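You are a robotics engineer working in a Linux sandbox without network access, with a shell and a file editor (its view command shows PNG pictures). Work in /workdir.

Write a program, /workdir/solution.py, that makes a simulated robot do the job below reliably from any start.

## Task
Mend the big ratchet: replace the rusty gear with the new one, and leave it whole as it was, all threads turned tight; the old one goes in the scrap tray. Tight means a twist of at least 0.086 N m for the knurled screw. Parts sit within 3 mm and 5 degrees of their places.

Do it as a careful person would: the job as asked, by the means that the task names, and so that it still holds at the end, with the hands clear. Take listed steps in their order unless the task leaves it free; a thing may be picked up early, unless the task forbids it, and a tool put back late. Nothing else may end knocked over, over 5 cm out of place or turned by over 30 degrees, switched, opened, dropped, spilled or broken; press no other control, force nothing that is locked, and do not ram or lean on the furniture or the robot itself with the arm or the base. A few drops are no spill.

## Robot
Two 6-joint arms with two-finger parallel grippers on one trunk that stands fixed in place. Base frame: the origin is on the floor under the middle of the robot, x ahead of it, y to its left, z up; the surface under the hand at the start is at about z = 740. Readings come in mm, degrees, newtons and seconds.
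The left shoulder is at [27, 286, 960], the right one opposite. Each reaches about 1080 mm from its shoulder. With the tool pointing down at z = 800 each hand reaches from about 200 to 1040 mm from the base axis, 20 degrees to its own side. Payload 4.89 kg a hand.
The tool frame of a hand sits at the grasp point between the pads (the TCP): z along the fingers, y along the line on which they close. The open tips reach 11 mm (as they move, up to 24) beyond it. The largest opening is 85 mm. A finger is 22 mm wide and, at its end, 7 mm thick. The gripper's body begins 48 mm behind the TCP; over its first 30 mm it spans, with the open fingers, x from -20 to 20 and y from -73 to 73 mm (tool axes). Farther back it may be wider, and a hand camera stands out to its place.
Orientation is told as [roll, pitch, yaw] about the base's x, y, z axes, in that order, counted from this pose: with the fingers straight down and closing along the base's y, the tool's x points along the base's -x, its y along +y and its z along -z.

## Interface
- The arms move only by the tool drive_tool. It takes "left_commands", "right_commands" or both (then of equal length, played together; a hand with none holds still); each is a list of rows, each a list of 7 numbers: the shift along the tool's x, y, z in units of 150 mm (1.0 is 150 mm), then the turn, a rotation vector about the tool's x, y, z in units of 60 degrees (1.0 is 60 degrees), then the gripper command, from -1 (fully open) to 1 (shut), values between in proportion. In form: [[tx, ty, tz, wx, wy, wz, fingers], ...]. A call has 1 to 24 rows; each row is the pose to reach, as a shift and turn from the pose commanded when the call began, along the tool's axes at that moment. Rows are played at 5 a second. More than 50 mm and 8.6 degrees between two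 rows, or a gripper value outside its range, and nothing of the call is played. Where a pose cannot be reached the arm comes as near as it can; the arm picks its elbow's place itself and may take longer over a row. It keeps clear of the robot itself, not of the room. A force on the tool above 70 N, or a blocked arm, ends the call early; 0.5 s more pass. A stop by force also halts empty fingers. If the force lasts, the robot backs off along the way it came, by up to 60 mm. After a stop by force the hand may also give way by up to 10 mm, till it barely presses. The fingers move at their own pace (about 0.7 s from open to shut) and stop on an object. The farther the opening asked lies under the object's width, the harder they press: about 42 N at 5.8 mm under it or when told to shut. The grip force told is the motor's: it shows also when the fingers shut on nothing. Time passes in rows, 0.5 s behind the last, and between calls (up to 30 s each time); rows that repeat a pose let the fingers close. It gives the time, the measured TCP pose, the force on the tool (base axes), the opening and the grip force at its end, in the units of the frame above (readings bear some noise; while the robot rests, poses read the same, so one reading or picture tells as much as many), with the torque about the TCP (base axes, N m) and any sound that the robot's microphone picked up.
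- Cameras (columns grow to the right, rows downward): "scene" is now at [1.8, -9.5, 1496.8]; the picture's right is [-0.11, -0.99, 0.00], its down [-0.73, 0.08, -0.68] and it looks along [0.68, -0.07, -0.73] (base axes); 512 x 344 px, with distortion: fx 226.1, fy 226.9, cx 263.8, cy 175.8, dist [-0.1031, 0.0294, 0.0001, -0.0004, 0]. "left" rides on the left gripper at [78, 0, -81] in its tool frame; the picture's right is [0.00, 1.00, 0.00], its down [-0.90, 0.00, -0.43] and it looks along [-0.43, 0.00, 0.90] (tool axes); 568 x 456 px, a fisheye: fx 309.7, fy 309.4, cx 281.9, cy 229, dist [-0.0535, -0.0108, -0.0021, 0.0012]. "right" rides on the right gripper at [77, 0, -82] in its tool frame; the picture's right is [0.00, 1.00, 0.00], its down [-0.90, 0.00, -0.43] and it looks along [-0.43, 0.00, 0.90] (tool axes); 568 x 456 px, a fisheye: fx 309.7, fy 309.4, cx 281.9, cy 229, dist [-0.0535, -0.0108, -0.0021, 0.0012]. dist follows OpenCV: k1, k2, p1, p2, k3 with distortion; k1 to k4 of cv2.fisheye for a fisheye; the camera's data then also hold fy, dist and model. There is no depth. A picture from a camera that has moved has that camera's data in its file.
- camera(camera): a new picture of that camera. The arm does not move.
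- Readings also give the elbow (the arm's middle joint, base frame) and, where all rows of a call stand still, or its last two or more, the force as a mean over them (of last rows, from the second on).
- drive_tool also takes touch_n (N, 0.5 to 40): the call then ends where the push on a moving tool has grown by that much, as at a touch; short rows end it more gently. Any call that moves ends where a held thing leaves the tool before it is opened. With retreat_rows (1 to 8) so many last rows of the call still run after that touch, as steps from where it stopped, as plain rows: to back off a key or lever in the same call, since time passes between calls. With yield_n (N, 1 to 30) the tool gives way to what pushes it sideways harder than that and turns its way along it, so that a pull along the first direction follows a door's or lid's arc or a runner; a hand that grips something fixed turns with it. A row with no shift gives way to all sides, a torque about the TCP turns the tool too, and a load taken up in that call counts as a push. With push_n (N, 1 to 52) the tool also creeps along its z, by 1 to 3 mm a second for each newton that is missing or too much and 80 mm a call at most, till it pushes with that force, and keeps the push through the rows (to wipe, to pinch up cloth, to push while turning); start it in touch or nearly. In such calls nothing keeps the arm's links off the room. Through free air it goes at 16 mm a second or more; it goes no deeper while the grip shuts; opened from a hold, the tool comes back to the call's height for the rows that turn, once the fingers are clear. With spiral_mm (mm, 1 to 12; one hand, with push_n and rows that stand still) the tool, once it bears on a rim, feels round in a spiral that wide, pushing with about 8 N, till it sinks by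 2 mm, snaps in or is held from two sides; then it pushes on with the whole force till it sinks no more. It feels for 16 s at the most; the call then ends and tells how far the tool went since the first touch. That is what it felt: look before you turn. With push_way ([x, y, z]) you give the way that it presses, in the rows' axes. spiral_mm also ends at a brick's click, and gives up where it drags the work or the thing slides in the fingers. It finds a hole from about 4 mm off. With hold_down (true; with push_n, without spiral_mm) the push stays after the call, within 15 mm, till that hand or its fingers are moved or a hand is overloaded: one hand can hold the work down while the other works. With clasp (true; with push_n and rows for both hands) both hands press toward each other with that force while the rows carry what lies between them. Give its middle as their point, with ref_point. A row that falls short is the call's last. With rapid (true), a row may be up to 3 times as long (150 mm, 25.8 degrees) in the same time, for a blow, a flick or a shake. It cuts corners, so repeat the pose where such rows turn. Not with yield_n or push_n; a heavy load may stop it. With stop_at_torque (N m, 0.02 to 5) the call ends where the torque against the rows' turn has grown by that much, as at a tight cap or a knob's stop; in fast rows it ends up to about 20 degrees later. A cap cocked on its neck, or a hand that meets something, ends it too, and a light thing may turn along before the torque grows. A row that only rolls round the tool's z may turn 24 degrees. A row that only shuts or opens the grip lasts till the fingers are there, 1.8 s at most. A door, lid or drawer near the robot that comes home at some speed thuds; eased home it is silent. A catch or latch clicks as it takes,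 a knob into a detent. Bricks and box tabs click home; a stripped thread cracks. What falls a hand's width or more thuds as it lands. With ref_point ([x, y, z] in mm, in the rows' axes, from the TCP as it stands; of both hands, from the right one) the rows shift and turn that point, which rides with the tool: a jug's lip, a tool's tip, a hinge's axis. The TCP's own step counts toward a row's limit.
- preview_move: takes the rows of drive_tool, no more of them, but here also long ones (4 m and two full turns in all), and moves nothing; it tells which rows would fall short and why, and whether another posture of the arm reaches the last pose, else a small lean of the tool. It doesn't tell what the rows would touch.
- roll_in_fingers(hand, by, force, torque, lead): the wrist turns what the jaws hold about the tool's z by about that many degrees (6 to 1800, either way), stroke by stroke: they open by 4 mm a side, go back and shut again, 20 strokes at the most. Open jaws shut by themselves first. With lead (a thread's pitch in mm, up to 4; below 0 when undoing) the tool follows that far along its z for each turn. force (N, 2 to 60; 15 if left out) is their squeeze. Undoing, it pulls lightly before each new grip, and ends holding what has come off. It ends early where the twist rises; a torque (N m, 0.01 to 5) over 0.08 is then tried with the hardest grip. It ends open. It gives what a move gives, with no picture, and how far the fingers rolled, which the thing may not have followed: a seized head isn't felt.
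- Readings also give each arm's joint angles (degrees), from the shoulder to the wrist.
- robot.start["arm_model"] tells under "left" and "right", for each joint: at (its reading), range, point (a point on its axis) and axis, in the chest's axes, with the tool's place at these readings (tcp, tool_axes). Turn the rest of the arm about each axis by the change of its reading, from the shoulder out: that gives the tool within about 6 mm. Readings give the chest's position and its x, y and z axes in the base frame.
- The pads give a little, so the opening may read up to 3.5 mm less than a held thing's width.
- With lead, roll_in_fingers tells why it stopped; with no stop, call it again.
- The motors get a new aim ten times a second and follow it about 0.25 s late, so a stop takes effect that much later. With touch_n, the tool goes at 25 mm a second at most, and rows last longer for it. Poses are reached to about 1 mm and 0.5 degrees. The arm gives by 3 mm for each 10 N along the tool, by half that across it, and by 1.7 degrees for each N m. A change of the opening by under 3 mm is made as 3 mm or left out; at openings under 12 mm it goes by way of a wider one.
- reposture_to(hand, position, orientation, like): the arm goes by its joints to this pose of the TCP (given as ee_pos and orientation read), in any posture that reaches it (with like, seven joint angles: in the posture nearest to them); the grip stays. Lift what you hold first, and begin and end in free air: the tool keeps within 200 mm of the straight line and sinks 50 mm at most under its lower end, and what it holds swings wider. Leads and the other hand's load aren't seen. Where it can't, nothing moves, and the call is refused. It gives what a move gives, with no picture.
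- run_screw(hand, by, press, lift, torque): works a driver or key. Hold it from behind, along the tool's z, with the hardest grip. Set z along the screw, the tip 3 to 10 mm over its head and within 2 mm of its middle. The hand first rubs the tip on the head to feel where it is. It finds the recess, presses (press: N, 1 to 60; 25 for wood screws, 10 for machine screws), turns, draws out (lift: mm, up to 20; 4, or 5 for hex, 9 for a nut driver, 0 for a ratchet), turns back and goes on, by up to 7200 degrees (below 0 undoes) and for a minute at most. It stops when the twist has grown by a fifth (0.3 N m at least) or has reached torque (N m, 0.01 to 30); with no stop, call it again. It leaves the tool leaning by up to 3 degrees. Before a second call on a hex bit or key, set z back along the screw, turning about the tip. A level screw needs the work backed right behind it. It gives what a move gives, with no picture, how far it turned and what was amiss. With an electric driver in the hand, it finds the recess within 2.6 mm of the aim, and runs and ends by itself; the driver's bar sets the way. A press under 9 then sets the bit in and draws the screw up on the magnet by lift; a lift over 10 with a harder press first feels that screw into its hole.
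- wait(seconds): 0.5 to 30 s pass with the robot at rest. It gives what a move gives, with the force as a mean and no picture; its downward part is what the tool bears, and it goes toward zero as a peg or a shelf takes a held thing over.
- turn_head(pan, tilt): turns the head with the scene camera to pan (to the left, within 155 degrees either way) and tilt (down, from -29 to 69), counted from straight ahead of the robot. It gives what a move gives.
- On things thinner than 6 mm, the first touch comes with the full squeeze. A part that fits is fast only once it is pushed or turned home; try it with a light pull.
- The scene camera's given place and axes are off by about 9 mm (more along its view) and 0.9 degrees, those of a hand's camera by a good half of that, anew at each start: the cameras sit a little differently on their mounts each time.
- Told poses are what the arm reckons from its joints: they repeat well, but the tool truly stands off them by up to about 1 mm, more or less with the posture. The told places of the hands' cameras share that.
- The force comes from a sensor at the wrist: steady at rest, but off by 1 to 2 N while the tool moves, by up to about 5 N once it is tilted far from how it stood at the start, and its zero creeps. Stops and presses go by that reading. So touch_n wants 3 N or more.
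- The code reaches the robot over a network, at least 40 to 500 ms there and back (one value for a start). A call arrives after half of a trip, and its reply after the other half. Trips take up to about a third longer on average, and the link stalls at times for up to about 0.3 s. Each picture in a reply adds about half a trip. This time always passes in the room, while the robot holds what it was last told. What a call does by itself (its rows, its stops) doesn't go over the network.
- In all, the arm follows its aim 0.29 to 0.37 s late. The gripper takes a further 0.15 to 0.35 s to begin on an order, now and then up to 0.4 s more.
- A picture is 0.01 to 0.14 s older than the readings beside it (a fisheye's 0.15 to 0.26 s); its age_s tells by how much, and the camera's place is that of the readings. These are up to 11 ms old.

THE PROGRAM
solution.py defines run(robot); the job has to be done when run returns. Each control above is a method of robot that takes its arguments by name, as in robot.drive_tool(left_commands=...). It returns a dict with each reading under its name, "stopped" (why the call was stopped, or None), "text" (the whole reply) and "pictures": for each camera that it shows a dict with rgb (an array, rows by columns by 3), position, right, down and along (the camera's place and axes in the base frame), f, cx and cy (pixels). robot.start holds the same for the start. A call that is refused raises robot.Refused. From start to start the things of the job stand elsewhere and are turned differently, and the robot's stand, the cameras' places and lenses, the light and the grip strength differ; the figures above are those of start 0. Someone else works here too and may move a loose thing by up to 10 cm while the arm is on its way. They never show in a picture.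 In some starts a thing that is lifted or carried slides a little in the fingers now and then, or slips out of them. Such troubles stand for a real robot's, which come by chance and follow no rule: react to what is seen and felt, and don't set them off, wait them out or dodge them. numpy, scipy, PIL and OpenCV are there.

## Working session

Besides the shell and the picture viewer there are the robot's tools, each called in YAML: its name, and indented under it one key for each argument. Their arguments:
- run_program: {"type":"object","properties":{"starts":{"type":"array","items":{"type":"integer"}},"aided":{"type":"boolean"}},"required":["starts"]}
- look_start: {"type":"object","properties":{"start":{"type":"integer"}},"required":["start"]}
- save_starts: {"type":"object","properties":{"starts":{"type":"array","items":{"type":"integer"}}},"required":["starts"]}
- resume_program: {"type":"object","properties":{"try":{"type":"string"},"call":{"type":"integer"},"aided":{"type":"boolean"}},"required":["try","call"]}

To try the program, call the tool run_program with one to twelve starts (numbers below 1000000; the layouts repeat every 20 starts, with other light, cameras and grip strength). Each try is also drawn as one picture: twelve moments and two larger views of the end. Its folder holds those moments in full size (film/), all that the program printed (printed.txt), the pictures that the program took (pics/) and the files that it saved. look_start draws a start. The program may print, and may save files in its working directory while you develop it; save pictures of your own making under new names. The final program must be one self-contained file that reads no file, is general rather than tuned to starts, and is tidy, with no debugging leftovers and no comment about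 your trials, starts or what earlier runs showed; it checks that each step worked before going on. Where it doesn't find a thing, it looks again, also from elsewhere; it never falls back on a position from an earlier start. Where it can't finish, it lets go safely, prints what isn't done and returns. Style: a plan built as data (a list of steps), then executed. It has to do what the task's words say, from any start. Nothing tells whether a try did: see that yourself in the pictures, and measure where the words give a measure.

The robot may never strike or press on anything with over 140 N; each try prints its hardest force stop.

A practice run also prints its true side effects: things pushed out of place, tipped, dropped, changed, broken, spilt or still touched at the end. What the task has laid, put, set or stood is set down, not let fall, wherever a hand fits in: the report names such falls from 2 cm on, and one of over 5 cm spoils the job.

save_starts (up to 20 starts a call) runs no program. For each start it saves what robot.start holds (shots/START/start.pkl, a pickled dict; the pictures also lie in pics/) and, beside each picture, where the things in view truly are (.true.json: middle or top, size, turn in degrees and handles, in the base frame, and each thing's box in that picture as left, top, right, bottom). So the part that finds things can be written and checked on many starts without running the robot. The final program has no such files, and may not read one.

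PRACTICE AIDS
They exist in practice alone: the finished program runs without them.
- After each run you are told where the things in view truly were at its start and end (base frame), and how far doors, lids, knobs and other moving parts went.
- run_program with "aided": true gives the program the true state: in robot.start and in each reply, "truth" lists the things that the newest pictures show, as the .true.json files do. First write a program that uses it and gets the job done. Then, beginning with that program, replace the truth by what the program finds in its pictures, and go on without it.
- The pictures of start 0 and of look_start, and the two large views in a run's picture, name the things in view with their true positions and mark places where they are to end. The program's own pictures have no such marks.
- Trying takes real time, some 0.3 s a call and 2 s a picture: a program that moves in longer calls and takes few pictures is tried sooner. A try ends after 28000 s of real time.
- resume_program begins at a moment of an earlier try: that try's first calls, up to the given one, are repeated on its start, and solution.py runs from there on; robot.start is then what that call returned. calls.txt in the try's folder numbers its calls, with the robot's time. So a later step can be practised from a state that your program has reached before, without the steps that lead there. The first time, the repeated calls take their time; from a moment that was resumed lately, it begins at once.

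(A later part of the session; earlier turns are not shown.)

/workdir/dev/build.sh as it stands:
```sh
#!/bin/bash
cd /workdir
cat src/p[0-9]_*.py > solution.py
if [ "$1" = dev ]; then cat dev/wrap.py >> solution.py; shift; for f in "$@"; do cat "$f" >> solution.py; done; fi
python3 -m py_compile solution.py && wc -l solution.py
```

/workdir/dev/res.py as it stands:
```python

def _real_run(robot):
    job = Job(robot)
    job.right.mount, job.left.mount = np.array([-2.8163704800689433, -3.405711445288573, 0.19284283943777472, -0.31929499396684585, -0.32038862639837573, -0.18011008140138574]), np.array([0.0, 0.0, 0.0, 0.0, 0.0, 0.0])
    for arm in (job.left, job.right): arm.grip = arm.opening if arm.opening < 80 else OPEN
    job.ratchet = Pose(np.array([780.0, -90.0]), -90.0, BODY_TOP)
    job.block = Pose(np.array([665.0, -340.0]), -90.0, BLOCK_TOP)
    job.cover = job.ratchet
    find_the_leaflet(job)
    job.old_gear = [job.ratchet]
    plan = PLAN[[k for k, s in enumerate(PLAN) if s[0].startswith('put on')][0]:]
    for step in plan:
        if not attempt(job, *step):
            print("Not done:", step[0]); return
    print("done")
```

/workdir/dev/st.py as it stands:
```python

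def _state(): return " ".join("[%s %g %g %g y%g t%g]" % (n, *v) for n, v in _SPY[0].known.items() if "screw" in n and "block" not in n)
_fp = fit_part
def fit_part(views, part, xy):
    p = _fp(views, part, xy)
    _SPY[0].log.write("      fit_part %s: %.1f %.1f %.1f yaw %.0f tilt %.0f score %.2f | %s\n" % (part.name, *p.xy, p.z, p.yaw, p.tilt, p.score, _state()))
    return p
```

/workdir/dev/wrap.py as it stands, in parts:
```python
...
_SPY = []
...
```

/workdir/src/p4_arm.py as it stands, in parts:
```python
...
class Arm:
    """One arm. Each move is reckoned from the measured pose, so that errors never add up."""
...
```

```bash
cd /workdir/dev; python3 lg.py 059_start117 0 400 'sweep|drag|fit_part|!!!|set_in|take>' | sed 's/gather_screws>//' | cut -c1-200 | head -50
```

```text
15 take>set_grip r 1 p[780.3,-127.9,845.7] o-0,17,-91 F-1,-4,7 op38.9/31.3  [cover 780 -157 813 y-91 t19] [screw1 780 -175 808 y5 t41] [rusty gear 780 -90 794 y-90 t0]
18 carry_cover>set_in r 11{touch_n: 5.0} p[780.6,-183.6,819.6] o0,0,-90 F0,0,-1 op38.9/31.1 TOUCH [cover 781 -221 800 y-90 t2] [screw1 781 -238 800 y8 t2]
33 take>set_grip r 1 p[781.0,-185.3,820.0] o-0,0,1 F-0,2,7 op38.9/31.5  [cover 781 -222 800 y-90 t3] [screw1 781 -238 800 y8 t3]
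36 carry_cover>set_in r 23{touch_n: 5.0} p[780.6,-89.3,819.5] o0,0,-0 F0,1,-1 op38.9/32.2 TOUCH [cover 780 -126 799 y-91 t1] [screw1 780 -143 802 y7 t0] [rusty gear 780 -89 795 y-90 t0]
56 take>set_grip r 1 p[780.1,-143.0,825.5] o1,0,162 F0,0,1 op16.8/31.7
61 take>set_grip r 1 p[779.5,-142.8,824.9] o-0,0,162 F0,0,0 op16.8/31.6
75 sweep_nook r 12 p[752.2,-221.5,874.7] o-0,0,-90 F0,1,1 op85.2/0.1
76 sweep_nook r 8 p[752.0,-221.3,874.9] o60,0,-90 F-2,2,2 op85.2/0.1
77 sweep_nook r 15{touch_n: 8.0} p[751.9,-222.3,800.8] o60,-0,-90 F-3,2,2 op85.2/0.0
78 sweep_nook r 13{touch_n: 8.0} p[811.3,-223.3,793.5] o60,-0,-90 F-2,1,2 op85.2/0.0  [screw2 811 -217 748 y92 t89]
79 sweep_nook r 4 p[752.5,-221.9,801.7] o60,-0,-90 F-3,1,2 op85.2/0.1  [screw2 811 -217 748 y90 t90]
80 sweep_nook r 2 p[751.5,-221.8,874.6] o60,-0,-90 F-3,1,2 op85.2/0.0
81 drag_clear>set_grip r 1 p[751.6,-221.6,874.9] o60,-0,-90 F-3,1,2 op0.0/25.0
82 sweep_nook>drag_clear r 14 p[803.2,-222.0,875.7] o0,-0,-0 F-0,0,0 op0.0/25.1
83 drag_clear>reach_down r 1 p[803.2,-222.0,870.3] o0,-0,-0 F0,0,1 op0.0/25.0
84 drag_clear>reach_down r 19{touch_n: 8.0} p[803.6,-221.9,780.6] o0,-0,-0 F-0,0,2 op0.0/24.9 TOUCH 
85 drag_clear>reach_down r 1 p[802.2,-221.9,781.6] o0,-0,-0 F-0,0,1 op0.0/25.7
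86 sweep_nook>drag_clear r 8{push_n: 4.0} p[825.7,-221.6,780.5] o0,-0,-0 F-1,1,3 op0.0/25.1  [screw2 832 -216 748 y90 t90]
      fit_part a fallen screw: 826.0 -216.1 746.7 yaw -2 tilt 168 score 1.29 | [screw1 780 -143 801 y85 t0] [screw2 832 -216 748 y90 t90]
148 take>set_grip r 1 p[826.0,-224.8,767.9] o-0,0,-90 F3,0,10 op18.5/32.0  [screw2 829 -217 752 y146 t25]
151 put_down>set_in r 18{touch_n: 5.0} p[542.1,-225.4,768.1] o0,0,-90 F1,1,2 op18.5/32.0 TOUCH [screw2 545 -218 752 y146 t25]
      fit_part a fallen screw: 531.6 -222.5 748.7 yaw -167 tilt 91 score 1.52 | [screw1 780 -143 801 y85 t0] [screw2 539 -221 749 y102 t90]
      fit_part a fallen screw: 531.5 -222.1 748.6 yaw -169 tilt 93 score 1.52 | [screw1 780 -143 801 y85 t0] [screw2 539 -221 749 y102 t90]
186 take>set_grip r 1 p[531.6,-221.6,766.8] o-0,0,11 F0,0,1 op16.8/31.9  [screw2 539 -220 748 y101 t90]
189 put_down>set_in r 18{touch_n: 5.0} p[532.2,-221.3,766.8] o-0,0,90 F0,0,3 op16.8/31.9 TOUCH [screw2 532 -214 748 y-180 t90]
      fit_part a fallen screw: 532.9 -221.3 748.3 yaw -90 tilt 90 score 1.57 | [screw1 780 -143 801 y85 t0] [screw2 533 -214 749 y180 t90]
218 take>set_grip r 1 p[532.3,-235.9,763.4] o0,54,-90 F-1,-2,-1 op16.8/31.9  [screw2 532 -214 748 y180 t90]
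222 put_down>set_in r 18{touch_n: 5.0} p[649.8,-318.6,786.0] o0,-36,-0 F-1,1,1 op16.8/32.1 TOUCH [screw2 665 -318 764 y-59 t0]
237 take>set_grip r 1 p[664.6,-319.1,786.2] o0,0,-0 F0,1,2 op16.8/31.9  [screw2 665 -319 762 y-60 t1]
241 fetch_screw>set_in r 17{touch_n: 5.0} p[780.1,-180.1,827.0] o0,-0,162 F0,0,1 op16.8/31.6 TOUCH [screw2 780 -180 802 y101 t0]
246 take>set_grip r 1 p[779.8,-179.9,825.1] o-0,-0,162 F0,1,1 op16.8/32.0  [screw2 780 -180 801 y178 t0]
!!! done
!!! calls 248
```

```bash
cd /workdir; dev/build.sh; rm -rf src_J; cp -r src src_J; cp solution.py dev/solution_060.py; awk 'length>120' solution.py; grep -n -i -E "truth|pickle|open\(|debug|trial |start [0-9]|TODO" solution.py; sed -n '/^def drag_clear/,/^def put_down/p;/^def gather_screws/,/^def standing_new/p' solution.py
```

```text
1375 solution.py
def drag_clear(job, lie):
    """Draw a screw away from the ratchet's side, the shut finger tips pressing lightly on it; give its new spot."""
    arm, across = job.right, heading(job.ratchet.yaw + 90)
    away = across * np.sign((lie.xy - job.ratchet.xy) @ across)
    start, end, back = lie.xy + 3 * away, lie.xy + 25 * away, heading(job.leaflet.yaw)
    end -= back * max((end - job.leaflet.xy) @ back + 22, 0.0)
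    arm.set_grip(SHUT)
    arm.travel(point(start, TRAVEL), job.yaw)
    arm.reach_down(start, lie.z + HEAD_WIDTH / 2 + tip_reach(SHUT) - 3, job.yaw, early=12.0)
    arm.move(point(end, arm.pos[2]), step=3.0, push_n=4.0)
    return Pose(end, 0.0)


def sweep_nook(job):
    """Clear the gap under the handle, where a screw can lie unseen; give the spot to which one is then brought.

    The open hand leans over sideways, so that its lower finger passes under the handle.
    """
    arm, away, yaw, roll = job.right, heading(job.yaw), job.yaw - 90, 60.0
    finger = attitude(yaw, 0.0, roll) @ (0, -OPEN / 2, tip_reach(OPEN))
    start, end = (point(job.nook + far * away, TABLE + high) - finger for far, high in ((-40, 19.0), (19, 11.5)))
    arm.set_grip(OPEN)
    arm.travel(point(start, TRAVEL), yaw)
    arm.move(roll=roll)
    if not arm.move(start, yaw, step=5.0, roll=roll, touch_n=TOUCH + 3):
        arm.move(end, yaw, step=5.0, roll=roll, touch_n=TOUCH + 3)
        arm.move(start, yaw, step=15.0, roll=roll)
    arm.move(point(start, TRAVEL), yaw, roll=roll)
    return drag_clear(job, Pose(job.nook + 20 * away, 0.0, TABLE + HEAD_WIDTH / 2))


def put_down(arm, part, held, place, tilt, yaw, pitch=0.0, feel=0.0):
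def gather_screws(job):
    """Stand every screw that has left its hole in the screw block, unless the loose cover lies over it."""
    heads = heads_in_cover(job)
    known = [head for head in heads.values() if head]
    holes = [hole for name, hole in holes_of(job.cover).items() if not heads[name]]
    nooks = [Pose(job.nook + side * heading(job.yaw), 0.0, score=0.0) for side in (-25, 25)]
    for done in range(ROUNDS):
        parked = [head for _, head in block_contents(job) if head] if len(known) < len(THREADS) else []
        if len(known + parked) >= len(THREADS):
            return
        if job.cover_is_on and not done:
            with contextlib.suppress(Trouble):
                job.screws.insert(0, sweep_nook(job))
        lie = look_for(job, job.right, SCREW, job.screws + holes + nooks, known + parked)
        job.screws.insert(0, lie)
        if under_loose_cover(job, lie):
            known.append(lie)
            continue
        try:
            job.screws.insert(0, right_part(job, SCREW, lie))
        except Cramped:
            job.screws.insert(0, drag_clear(job, lie))
    raise Trouble("a fallen screw does not come to stand")


def standing_new_gear(job):
```

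run_program:
  starts: [140,141,142,143,144,145,146,147,148,149,150,151]

```text
start 140: the program ran to its end; ended at 668 s after 438 calls; force stops 0; side effects: none; picture: runs/060_start140/film.png
truly, at the start (base frame, mm): new gear middle [573.0, -103.0, 771.0], turned -9.0 degrees; ratchet cover middle [730.0, -127.0, 797.0], turned -90.0 degrees; knurled screw middle [730.0, -143.0, 796.0], turned -90.0 degrees; knurled screw middle [730.0, -180.0, 796.0], turned -90.0 degrees; rusty gear middle [730.0, -90.0, 794.0], turned -90.0 degrees; scrap top [678.0, 71.0, 744.0], turned -66.0 degrees; screw block middle [615.0, -340.0, 750.0], turned -90.0 degrees; scrap tray middle [678.0, 71.0, 756.0], turned -66.0 degrees; gear block middle [605.0, -220.0, 746.0], turned -90.0 degrees
truly, at the end (base frame, mm): new gear middle [730.0, -90.0, 795.0], turned 0.0 degrees; ratchet cover middle [729.0, -127.0, 797.0], turned -90.0 degrees; knurled screw middle [730.0, -143.0, 796.0], turned -127.0 degrees; knurled screw middle [730.0, -180.0, 796.0], turned 179.0 degrees; rusty gear middle [680.0, 73.0, 775.0], turned -90.0 degrees; scrap top [678.0, 71.0, 744.0], turned -66.0 degrees; screw block middle [615.0, -340.0, 750.0], turned -90.0 degrees; gear block middle [605.0, -220.0, 746.0], turned -90.0 degrees
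The ratchet is mended, and the rusty gear is in the scrap tray.

start 141: the program ran to its end; ended at 662 s after 401 calls; force stops 0; side effects: none; picture: runs/060_start141/film.png
truly, at the start (base frame, mm): new gear middle [755.0, -177.0, 771.0], turned 87.0 degrees; ratchet cover middle [680.0, -77.0, 797.0], turned -90.0 degrees; knurled screw middle [680.0, -93.0, 796.0], turned -90.0 degrees; knurled screw middle [680.0, -130.0, 796.0], turned -90.0 degrees; rusty gear middle [680.0, -40.0, 794.0], turned -90.0 degrees; scrap top [654.0, 180.0, 744.0], turned -104.0 degrees; scrap tray middle [654.0, 180.0, 756.0], turned -104.0 degrees; screw block middle [565.0, -290.0, 750.0], turned -90.0 degrees; gear block middle [555.0, -170.0, 746.0], turned -90.0 degrees
truly, at the end (base frame, mm): new gear middle [680.0, -40.0, 795.0], turned 90.0 degrees; ratchet cover middle [680.0, -77.0, 797.0], turned -90.0 degrees; knurled screw middle [680.0, -93.0, 796.0], turned -164.0 degrees; knurled screw middle [680.0, -130.0, 796.0], turned -130.0 degrees; rusty gear middle [654.0, 179.0, 775.0], turned -90.0 degrees; scrap top [654.0, 180.0, 744.0], turned -104.0 degrees; screw block middle [565.0, -290.0, 750.0], turned -90.0 degrees; gear block middle [555.0, -170.0, 746.0], turned -90.0 degrees; scrap tray middle [654.0, 180.0, 756.0], turned -104.0 degrees
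The ratchet is mended, and the rusty gear is in the scrap tray.

start 142: the program ran to its end; ended at 988 s after 450 calls; force stops 0; side effects: none; picture: runs/060_start142/film.png
truly, at the start (base frame, mm): new gear middle [518.0, -77.0, 771.0], turned -72.0 degrees; ratchet cover middle [730.0, -27.0, 797.0], turned -90.0 degrees; knurled screw middle [730.0, -43.0, 796.0], turned -90.0 degrees; knurled screw middle [730.0, -80.0, 796.0], turned -90.0 degrees; rusty gear middle [730.0, 10.0, 794.0], turned -90.0 degrees; scrap top [823.0, 171.0, 744.0], turned -110.0 degrees; screw block middle [615.0, -240.0, 750.0], turned -90.0 degrees; gear block middle [605.0, -120.0, 746.0], turned -90.0 degrees; scrap tray middle [823.0, 171.0, 756.0], turned -110.0 degrees
truly, at the end (base frame, mm): new gear middle [730.0, 10.0, 794.0], turned -89.0 degrees; ratchet cover middle [730.0, -28.0, 797.0], turned -90.0 degrees; knurled screw middle [730.0, -43.0, 796.0], turned -165.0 degrees; knurled screw middle [730.0, -80.0, 796.0], turned 18.0 degrees; rusty gear middle [825.0, 179.0, 775.0], turned -90.0 degrees; scrap top [826.0, 179.0, 744.0], turned -112.0 degrees; screw block middle [615.0, -240.0, 750.0], turned -90.0 degrees; gear block middle [605.0, -120.0, 746.0], turned -90.0 degrees
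Trying to put the rusty gear in the scrap tray: it slipped out of the fingers
The ratchet is mended, and the rusty gear is in the scrap tray.

start 143: the program ran to its end; ended at 866 s after 464 calls; force stops 0; side effects: none; picture: runs/060_start143/film.png
truly, at the start (base frame, mm): new gear middle [614.0, -13.0, 771.0], turned 1.0 degrees; ratchet cover middle [730.0, -27.0, 797.0], turned -90.0 degrees; knurled screw middle [730.0, -43.0, 796.0], turned -90.0 degrees; knurled screw middle [730.0, -80.0, 796.0], turned -90.0 degrees; rusty gear middle [730.0, 10.0, 794.0], turned -90.0 degrees; scrap top [703.0, 225.0, 744.0], turned -98.0 degrees; scrap tray middle [703.0, 225.0, 756.0], turned -98.0 degrees; screw block middle [615.0, -240.0, 750.0], turned -90.0 degrees; gear block middle [605.0, -120.0, 746.0], turned -90.0 degrees
truly, at the end (base frame, mm): new gear middle [730.0, 10.0, 795.0], turned -1.0 degrees; ratchet cover middle [730.0, -27.0, 797.0], turned -89.0 degrees; knurled screw middle [730.0, -43.0, 796.0], turned -169.0 degrees; knurled screw middle [730.0, -80.0, 796.0], turned -171.0 degrees; rusty gear middle [703.0, 226.0, 775.0], turned -90.0 degrees; scrap top [703.0, 225.0, 744.0], turned -98.0 degrees; screw block middle [615.0, -240.0, 750.0], turned -90.0 degrees; scrap tray middle [703.0, 225.0, 756.0], turned -98.0 degrees; gear block middle [605.0, -120.0, 746.0], turned -90.0 degrees
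Trying to fit the new gear: it slipped out of the fingers
The ratchet is mended, and the rusty gear is in the scrap tray.

start 144: the program ran to its end; ended at 757 s after 426 calls; force stops 0; side effects: none; picture: runs/060_start144/film.png
truly, at the start (base frame, mm): new gear middle [579.0, -31.0, 771.0], turned 129.0 degrees; ratchet cover middle [680.0, -77.0, 797.0], turned -90.0 degrees; knurled screw middle [680.0, -93.0, 796.0], turned -90.0 degrees; knurled screw middle [680.0, -130.0, 796.0], turned -90.0 degrees; rusty gear middle [680.0, -40.0, 794.0], turned -90.0 degrees; scrap top [698.0, 128.0, 744.0], turned -92.0 degrees; screw block middle [565.0, -290.0, 750.0], turned -90.0 degrees; gear block middle [555.0, -170.0, 746.0], turned -90.0 degrees; scrap tray middle [698.0, 128.0, 756.0], turned -92.0 degrees; leaflet middle [921.0, -196.0, 873.0], turned -90.0 degrees
truly, at the end (base frame, mm): new gear middle [680.0, -40.0, 795.0], turned 90.0 degrees; ratchet cover middle [680.0, -77.0, 797.0], turned -89.0 degrees; knurled screw middle [680.0, -93.0, 796.0], turned -168.0 degrees; knurled screw middle [680.0, -130.0, 796.0], turned -161.0 degrees; rusty gear middle [699.0, 127.0, 775.0], turned -90.0 degrees; scrap top [698.0, 128.0, 744.0], turned -92.0 degrees; screw block middle [565.0, -290.0, 750.0], turned -90.0 degrees; gear block middle [555.0, -170.0, 746.0], turned -90.0 degrees; scrap tray middle [698.0, 128.0, 756.0], turned -92.0 degrees
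The ratchet is mended, and the rusty gear is in the scrap tray.

start 145: the program ran to its end; ended at 697 s after 407 calls; force stops 0; side effects: none; picture: runs/060_start145/film.png
truly, at the start (base frame, mm): new gear middle [711.0, -86.0, 771.0], turned 59.0 degrees; ratchet cover middle [630.0, -27.0, 797.0], turned -90.0 degrees; knurled screw middle [630.0, -43.0, 796.0], turned -90.0 degrees; knurled screw middle [630.0, -80.0, 796.0], turned -90.0 degrees; rusty gear middle [630.0, 10.0, 794.0], turned -90.0 degrees; scrap top [691.0, 234.0, 744.0], turned -94.0 degrees; screw block middle [515.0, -240.0, 750.0], turned -90.0 degrees; gear block middle [505.0, -120.0, 746.0], turned -90.0 degrees; scrap tray middle [691.0, 234.0, 756.0], turned -94.0 degrees; leaflet middle [860.0, -102.0, 873.0], turned -91.0 degrees
truly, at the end (base frame, mm): new gear middle [630.0, 10.0, 794.0], turned 90.0 degrees; ratchet cover middle [630.0, -27.0, 797.0], turned -91.0 degrees; knurled screw middle [630.0, -43.0, 796.0], turned -163.0 degrees; knurled screw middle [630.0, -80.0, 796.0], turned -163.0 degrees; rusty gear middle [691.0, 235.0, 775.0], turned -90.0 degrees; scrap top [691.0, 234.0, 744.0], turned -94.0 degrees; screw block middle [515.0, -240.0, 750.0], turned -90.0 degrees; scrap tray middle [691.0, 234.0, 756.0], turned -94.0 degrees; gear block middle [505.0, -120.0, 746.0], turned -90.0 degrees
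The ratchet is mended, and the rusty gear is in the scrap tray.

start 146: the program ran to its end; ended at 677 s after 406 calls; force stops 0; side effects: none; picture: runs/060_start146/film.png
truly, at the start (base frame, mm): new gear middle [709.0, -50.0, 771.0], turned -128.0 degrees; ratchet cover middle [630.0, 73.0, 797.0], turned -90.0 degrees; knurled screw middle [630.0, 57.0, 796.0], turned -90.0 degrees; knurled screw middle [630.0, 20.0, 796.0], turned -90.0 degrees; rusty gear middle [630.0, 110.0, 794.0], turned -90.0 degrees; scrap top [642.0, 264.0, 744.0], turned -94.0 degrees; screw block middle [515.0, -140.0, 750.0], turned -90.0 degrees; scrap tray middle [642.0, 264.0, 756.0], turned -94.0 degrees; gear block middle [505.0, -20.0, 746.0], turned -90.0 degrees
truly, at the end (base frame, mm): new gear middle [630.0, 110.0, 795.0], turned -89.0 degrees; ratchet cover middle [630.0, 73.0, 797.0], turned -90.0 degrees; knurled screw middle [630.0, 57.0, 796.0], turned -170.0 degrees; knurled screw middle [630.0, 20.0, 796.0], turned -158.0 degrees; rusty gear middle [642.0, 265.0, 775.0], turned -90.0 degrees; scrap top [642.0, 264.0, 744.0], turned -94.0 degrees; scrap tray middle [642.0, 264.0, 756.0], turned -94.0 degrees; screw block middle [515.0, -140.0, 750.0], turned -90.0 degrees
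The ratchet is mended, and the rusty gear is in the scrap tray.

start 147: the program ran to its end; ended at 780 s after 447 calls; force stops 0; side effects: none; picture: runs/060_start147/film.png
truly, at the start (base frame, mm): new gear middle [516.0, 37.0, 771.0], turned -81.0 degrees; ratchet cover middle [630.0, 23.0, 797.0], turned -90.0 degrees; knurled screw middle [630.0, 7.0, 796.0], turned -90.0 degrees; knurled screw middle [630.0, -30.0, 796.0], turned -90.0 degrees; rusty gear middle [630.0, 60.0, 794.0], turned -90.0 degrees; scrap top [576.0, 247.0, 744.0], turned -65.0 degrees; scrap tray middle [576.0, 247.0, 756.0], turned -65.0 degrees; screw block middle [515.0, -190.0, 750.0], turned -90.0 degrees; leaflet middle [808.0, 13.0, 873.0], turned -93.0 degrees; gear block middle [505.0, -70.0, 746.0], turned -90.0 degrees
truly, at the end (base frame, mm): new gear middle [630.0, 60.0, 795.0], turned -89.0 degrees; ratchet cover middle [630.0, 23.0, 797.0], turned -90.0 degrees; knurled screw middle [630.0, 7.0, 796.0], turned -167.0 degrees; knurled screw middle [630.0, -30.0, 796.0], turned -137.0 degrees; rusty gear middle [576.0, 248.0, 775.0], turned -90.0 degrees; scrap top [576.0, 247.0, 744.0], turned -65.0 degrees; scrap tray middle [576.0, 247.0, 756.0], turned -65.0 degrees; screw block middle [515.0, -190.0, 750.0], turned -90.0 degrees; gear block middle [505.0, -70.0, 746.0], turned -90.0 degrees
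The ratchet is mended, and the rusty gear is in the scrap tray.

start 148: the program ran to its end; ended at 690 s after 433 calls; force stops 0; side effects: none; picture: runs/060_start148/film.png
truly, at the start (base frame, mm): new gear middle [571.0, -31.0, 771.0], turned -36.0 degrees; ratchet cover middle [730.0, -27.0, 797.0], turned -90.0 degrees; knurled screw middle [730.0, -43.0, 796.0], turned -90.0 degrees; knurled screw middle [730.0, -80.0, 796.0], turned -90.0 degrees; rusty gear middle [730.0, 10.0, 794.0], turned -90.0 degrees; scrap top [711.0, 227.0, 744.0], turned -72.0 degrees; screw block middle [615.0, -240.0, 750.0], turned -90.0 degrees; gear block middle [605.0, -120.0, 746.0], turned -90.0 degrees; scrap tray middle [711.0, 227.0, 756.0], turned -72.0 degrees
truly, at the end (base frame, mm): new gear middle [730.0, 10.0, 795.0], turned 0.0 degrees; ratchet cover middle [730.0, -27.0, 797.0], turned -90.0 degrees; knurled screw middle [730.0, -43.0, 796.0], turned -168.0 degrees; knurled screw middle [730.0, -80.0, 796.0], turned -126.0 degrees; rusty gear middle [712.0, 228.0, 775.0], turned -90.0 degrees; scrap top [711.0, 227.0, 744.0], turned -72.0 degrees; screw block middle [615.0, -240.0, 750.0], turned -90.0 degrees; scrap tray middle [711.0, 227.0, 756.0], turned -72.0 degrees; gear block middle [605.0, -120.0, 746.0], turned -90.0 degrees
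The ratchet is mended, and the rusty gear is in the scrap tray.

start 149: the program ran to its end; ended at 633 s after 411 calls; force stops 0; side effects: none; picture: runs/060_start149/film.png
truly, at the start (base frame, mm): new gear middle [565.0, 16.0, 771.0], turned 13.0 degrees; ratchet cover middle [730.0, -27.0, 797.0], turned -90.0 degrees; knurled screw middle [730.0, -43.0, 796.0], turned -90.0 degrees; knurled screw middle [730.0, -80.0, 796.0], turned -90.0 degrees; rusty gear middle [730.0, 10.0, 794.0], turned -90.0 degrees; scrap top [713.0, 243.0, 744.0], turned -123.0 degrees; scrap tray middle [713.0, 243.0, 756.0], turned -123.0 degrees; gear block middle [605.0, -120.0, 746.0], turned -90.0 degrees; screw block middle [615.0, -240.0, 750.0], turned -90.0 degrees
truly, at the end (base frame, mm): new gear middle [730.0, 10.0, 794.0], turned -1.0 degrees; ratchet cover middle [730.0, -26.0, 797.0], turned -90.0 degrees; knurled screw middle [730.0, -43.0, 796.0], turned -163.0 degrees; knurled screw middle [730.0, -80.0, 796.0], turned -161.0 degrees; rusty gear middle [714.0, 244.0, 775.0], turned -90.0 degrees; scrap top [713.0, 243.0, 744.0], turned -123.0 degrees; screw block middle [615.0, -240.0, 750.0], turned -90.0 degrees; scrap tray middle [713.0, 243.0, 756.0], turned -123.0 degrees; gear block middle [605.0, -120.0, 746.0], turned -90.0 degrees
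The ratchet is mended, and the rusty gear is in the scrap tray.

start 150: the program ran to its end; ended at 709 s after 404 calls; force stops 0; side effects: none; picture: runs/060_start150/film.png
truly, at the start (base frame, mm): new gear middle [713.0, -143.0, 771.0], turned -35.0 degrees; ratchet cover middle [630.0, -77.0, 797.0], turned -90.0 degrees; knurled screw middle [630.0, -93.0, 796.0], turned -90.0 degrees; knurled screw middle [630.0, -130.0, 796.0], turned -90.0 degrees; rusty gear middle [630.0, -40.0, 794.0], turned -90.0 degrees; scrap top [655.0, 190.0, 744.0], turned -125.0 degrees; scrap tray middle [655.0, 190.0, 756.0], turned -125.0 degrees; screw block middle [515.0, -290.0, 750.0], turned -90.0 degrees; leaflet middle [886.0, -139.0, 873.0], turned -91.0 degrees
truly, at the end (base frame, mm): new gear middle [630.0, -40.0, 795.0], turned 0.0 degrees; ratchet cover middle [630.0, -76.0, 797.0], turned -90.0 degrees; knurled screw middle [630.0, -93.0, 796.0], turned -172.0 degrees; knurled screw middle [630.0, -130.0, 796.0], turned -176.0 degrees; rusty gear middle [655.0, 192.0, 775.0], turned -90.0 degrees; scrap top [655.0, 190.0, 744.0], turned -125.0 degrees; screw block middle [515.0, -290.0, 750.0], turned -90.0 degrees; gear block middle [505.0, -170.0, 746.0], turned -90.0 degrees; scrap tray middle [655.0, 190.0, 756.0], turned -125.0 degrees
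The ratchet is mended, and the rusty gear is in the scrap tray.

start 151: the program ran to its end; ended at 652 s after 419 calls; force stops 0; side effects: none; picture: runs/060_start151/film.png
truly, at the start (base frame, mm): new gear middle [470.0, -58.0, 771.0], turned -131.0 degrees; ratchet cover middle [730.0, 23.0, 797.0], turned -90.0 degrees; knurled screw middle [730.0, 7.0, 796.0], turned -90.0 degrees; knurled screw middle [730.0, -30.0, 796.0], turned -90.0 degrees; rusty gear middle [730.0, 60.0, 794.0], turned -90.0 degrees; scrap top [735.0, 244.0, 744.0], turned -99.0 degrees; screw block middle [615.0, -190.0, 750.0], turned -90.0 degrees; leaflet middle [975.0, -116.0, 873.0], turned -101.0 degrees; gear block middle [605.0, -70.0, 746.0], turned -90.0 degrees; scrap tray middle [735.0, 244.0, 756.0], turned -99.0 degrees
truly, at the end (base frame, mm): new gear middle [730.0, 60.0, 794.0], turned -90.0 degrees; ratchet cover middle [730.0, 23.0, 797.0], turned -90.0 degrees; knurled screw middle [730.0, 7.0, 796.0], turned -170.0 degrees; knurled screw middle [730.0, -30.0, 796.0], turned -172.0 degrees; rusty gear middle [736.0, 245.0, 775.0], turned -90.0 degrees; scrap top [735.0, 244.0, 744.0], turned -99.0 degrees; screw block middle [615.0, -190.0, 750.0], turned -90.0 degrees; scrap tray middle [735.0, 244.0, 756.0], turned -99.0 degrees; gear block middle [605.0, -70.0, 746.0], turned -90.0 degrees
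The ratchet is mended, and the rusty gear is in the scrap tray.
```

View /workdir/runs/060_start142/film.png

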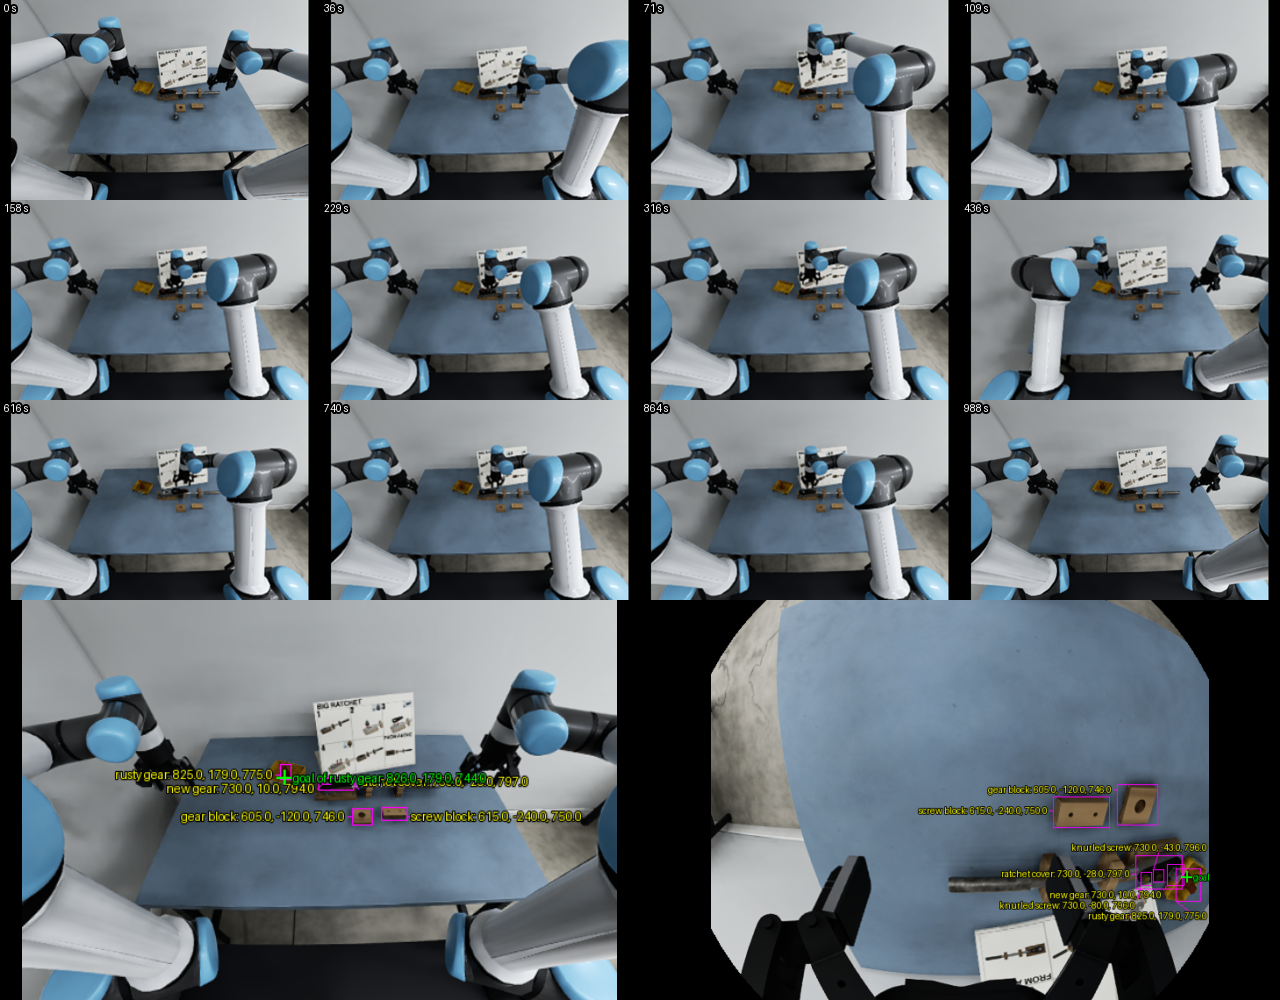

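View /workdir/runs/060_start143/film.png

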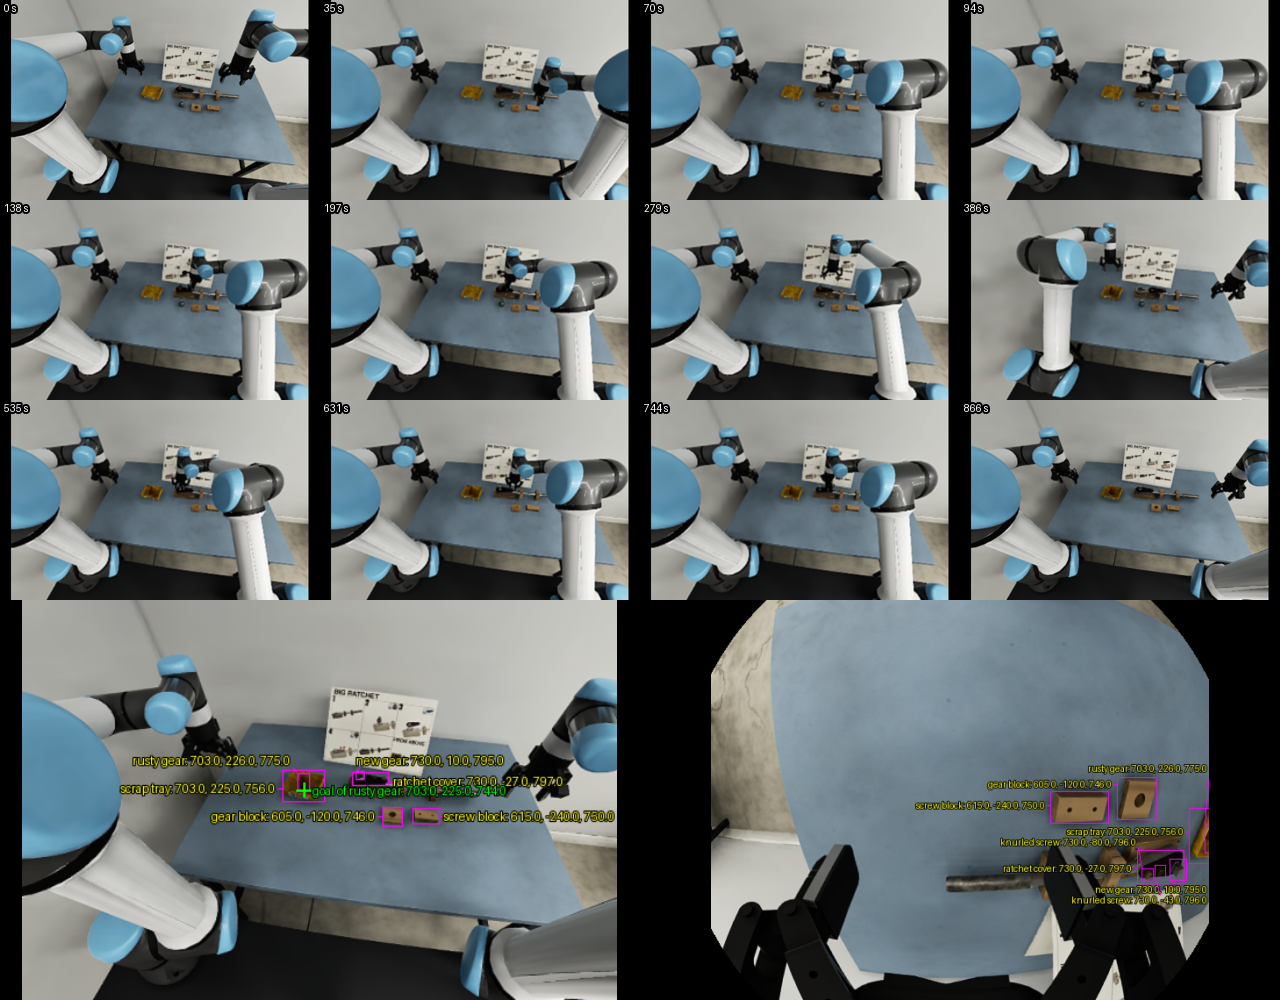

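```bash
cd /workdir; ls runs/060_start142/pics | tr '\n' ' '; echo; ls runs/060_start143/pics | tr '\n' ' '; cat runs/060_start142/printed.txt
```

```text
000_left.json 000_left.png 000_right.json 000_right.png 000_scene.json 000_scene.png 005_right.json 005_right.png 008_right.json 008_right.png 013_right.json 013_right.png 017_right.json 017_right.png 020_right.json 020_right.png 024_right.json 024_right.png 028_right.json 028_right.png 032_right.json 032_right.png 036_right.json 036_right.png 041_right.json 041_right.png 045_right.json 045_right.png 048_right.json 048_right.png 053_right.json 053_right.png 168_right.json 168_right.png 171_right.json 171_right.png 176_right.json 176_right.png 191_right.json 191_right.png 195_right.json 195_right.png 199_left.json 199_left.png 202_left.json 202_left.png 206_left.json 206_left.png 209_left.json 209_left.png 212_left.json 212_left.png 216_left.json 216_left.png 220_left.json 220_left.png 223_left.json 223_left.png 226_left.json 226_left.png 229_left.json 229_left.png 232_left.json 232_left.png 237_left.json 237_left.png 250_left.json 250_left.png 253_left.json 253_left.png 256_left.json 256_left.png 259_left.json 259_left.png 264_left.json 264_left.png 267_left.json 267_left.png 270_left.json 270_left.png 273_left.json 273_left.png 278_left.json 278_left.png 292_left.json 292_left.png 296_right.json 296_right.png 299_right.json 299_right.png 302_right.json 302_right.png 305_right.json 305_right.png 310_right.json 310_right.png 325_right.json 325_right.png 328_right.json 328_right.png 331_right.json 331_right.png 335_right.json 335_right.png 339_right.json 339_right.png 343_right.json 343_right.png 360_right.json 360_right.png 363_right.json 363_right.png 367_right.json 367_right.png 387_right.json 387_right.png 495_right.json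 495_right.png 498_right.json 498_right.png 501_right.json 501_right.png 505_right.json 505_right.png 
000_left.json 000_left.png 000_right.json 000_right.png 000_scene.json 000_scene.png 004_right.json 004_right.png 008_right.json 008_right.png 012_right.json 012_right.png 016_right.json 016_right.png 019_right.json 019_right.png 023_right.json 023_right.png 027_right.json 027_right.png 031_right.json 031_right.png 035_right.json 035_right.png 040_right.json 040_right.png 043_right.json 043_right.png 046_right.json 046_right.png 051_right.json 051_right.png 167_right.json 167_right.png 170_right.json 170_right.png 175_right.json 175_right.png 191_right.json 191_right.png 195_right.json 195_right.png 199_left.json 199_left.png 202_left.json 202_left.png 206_left.json 206_left.png 209_left.json 209_left.png 212_left.json 212_left.png 216_left.json 216_left.png 219_left.json 219_left.png 223_left.json 223_left.png 226_left.json 226_left.png 229_left.json 229_left.png 233_left.json 233_left.png 248_left.json 248_left.png 252_right.json 252_right.png 255_right.json 255_right.png 258_right.json 258_right.png 261_right.json 261_right.png 266_right.json 266_right.png 279_right.json 279_right.png 282_right.json 282_right.png 285_right.json 285_right.png 289_right.json 289_right.png 302_right.json 302_right.png 305_right.json 305_right.png 308_right.json 308_right.png 313_right.json 313_right.png 316_right.json 316_right.png 320_right.json 320_right.png 338_right.json 338_right.png 341_right.json 341_right.png 345_right.json 345_right.png 364_right.json 364_right.png 507_right.json 507_right.png 510_right.json 510_right.png 513_right.json 513_right.png 517_right.json 517_right.png Trying to put the rusty gear in the scrap tray: it slipped out of the fingers
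The ratchet is mended, and the rusty gear is in the scrap tray.
```

```bash
cd /workdir; python3 - <<'E'
import cv2,numpy as np
f=['060_start142/pics/250_left','060_start142/pics/292_left','060_start142/pics/505_right','060_start143/pics/279_right','060_start143/pics/308_right','060_start143/pics/517_right']
ims=[]
for n in f:
    im=cv2.imread('runs/%s.png'%n); im=(255*(im/255.)**0.75).astype(np.uint8)[20:400,50:520].copy(); cv2.putText(im,n[9:12]+' '+n[18:],(5,18),0,0.55,(0,255,255),1); ims.append(im)
cv2.imwrite('pics/m.png',np.vstack([np.hstack(ims[:3]),np.hstack(ims[3:])]))
E
```

```text
(no output)
```

View /workdir/pics/m.png

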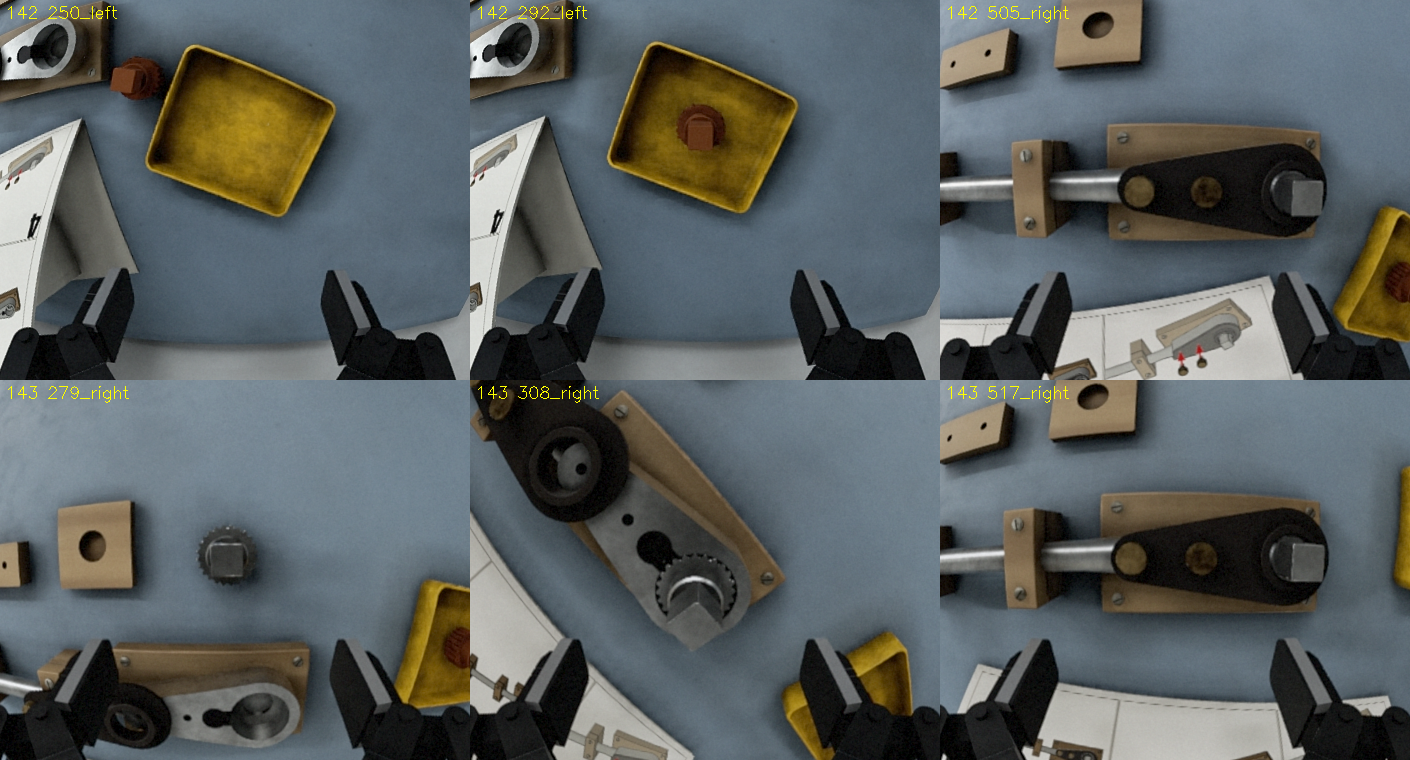

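```bash
cd /workdir/dev; cat > cap.py <<'E'

_look0 = Arm.look
def _look(s):
    if _SPY[0].n > 1150: raise RuntimeError("enough")
    return _look0(s)
Arm.look = _look
E
python3 mkres.py 055_start114 156 "take off"; ./build.sh dev dev/st.py dev/cap.py dev/res.py
```

```text
1476 solution.py
```

resume_program:
  try: "055_start114"
  call: 156
  aided: true

```text
start 114: the program ran to its end; ended at 1732 s after 993 calls; force stops 0; side effects: none; picture: runs/061_start114/film.png
truly, at the start (base frame, mm): new gear middle [761.0, 5.0, 771.0], turned 55.0 degrees; ratchet cover middle [680.0, 73.0, 797.0], turned -90.0 degrees; knurled screw middle [680.0, 57.0, 796.0], turned -90.0 degrees; knurled screw middle [680.0, 20.0, 796.0], turned -90.0 degrees; rusty gear middle [680.0, 110.0, 794.0], turned -90.0 degrees; scrap top [651.0, 303.0, 744.0], turned -112.0 degrees; screw block middle [565.0, -140.0, 750.0], turned -90.0 degrees; scrap tray middle [651.0, 303.0, 756.0], turned -112.0 degrees; gear block middle [555.0, -20.0, 746.0], turned -90.0 degrees
truly, at the end (base frame, mm): new gear middle [680.0, 110.0, 795.0], turned 90.0 degrees; ratchet cover middle [680.0, 74.0, 797.0], turned -89.0 degrees; knurled screw middle [680.0, 57.0, 796.0], turned -163.0 degrees; knurled screw middle [680.0, 20.0, 796.0], turned 167.0 degrees; rusty gear middle [652.0, 303.0, 775.0], turned -90.0 degrees; scrap top [651.0, 303.0, 744.0], turned -112.0 degrees; scrap tray middle [651.0, 303.0, 756.0], turned -112.0 degrees; screw block middle [565.0, -140.0, 750.0], turned -90.0 degrees
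Trying to gather the screws: a fallen screw is nowhere to be seen
Trying to gather the screws: a fallen screw is nowhere to be seen
done
calls 993
```

```bash
cd /workdir; dev/build.sh; cmp solution.py dev/solution_060.py && echo plain restored; cd dev; python3 lg.py 061_start114 0 2000 'sweep_nook r 1[123]\{|drag_clear r .*push|!!!|put_down>set_in' | sed 's/gather_screws>//' | cut -c1-200 | head -30
```

```text
1375 solution.py
plain restored
!!! Trying to gather the screws: a fallen screw is nowhere to be seen
!!! Trying to gather the screws: a fallen screw is nowhere to be seen
693 sweep_nook r 12{touch_n: 8.0} p[711.1,-21.3,793.9] o60,-0,-90 F1,-3,-2 op85.2/0.1
701 sweep_nook>drag_clear r 8{push_n: 4.0} p[725.5,-22.9,780.0] o0,0,-0 F-1,-0,2 op0.0/31.1
771 put_down>set_in r 18{touch_n: 5.0} p[473.0,-22.6,765.7] o-0,-0,0 F2,-0,-0 op16.3/41.0 TOUCH [screw2 457 -23 747 y-179 t68]
799 put_down>set_in r 18{touch_n: 5.0} p[463.6,-22.3,767.3] o-0,-0,-90 F1,0,0 op16.3/41.0 TOUCH [screw2 464 -16 747 y88 t68]
831 put_down>set_in r 18{touch_n: 5.0} p[553.2,-117.3,786.0] o0,-28,0 F1,-2,-1 op16.8/40.8 TOUCH [screw2 565 -118 762 y179 t3]
!!! done
!!! calls 993
```

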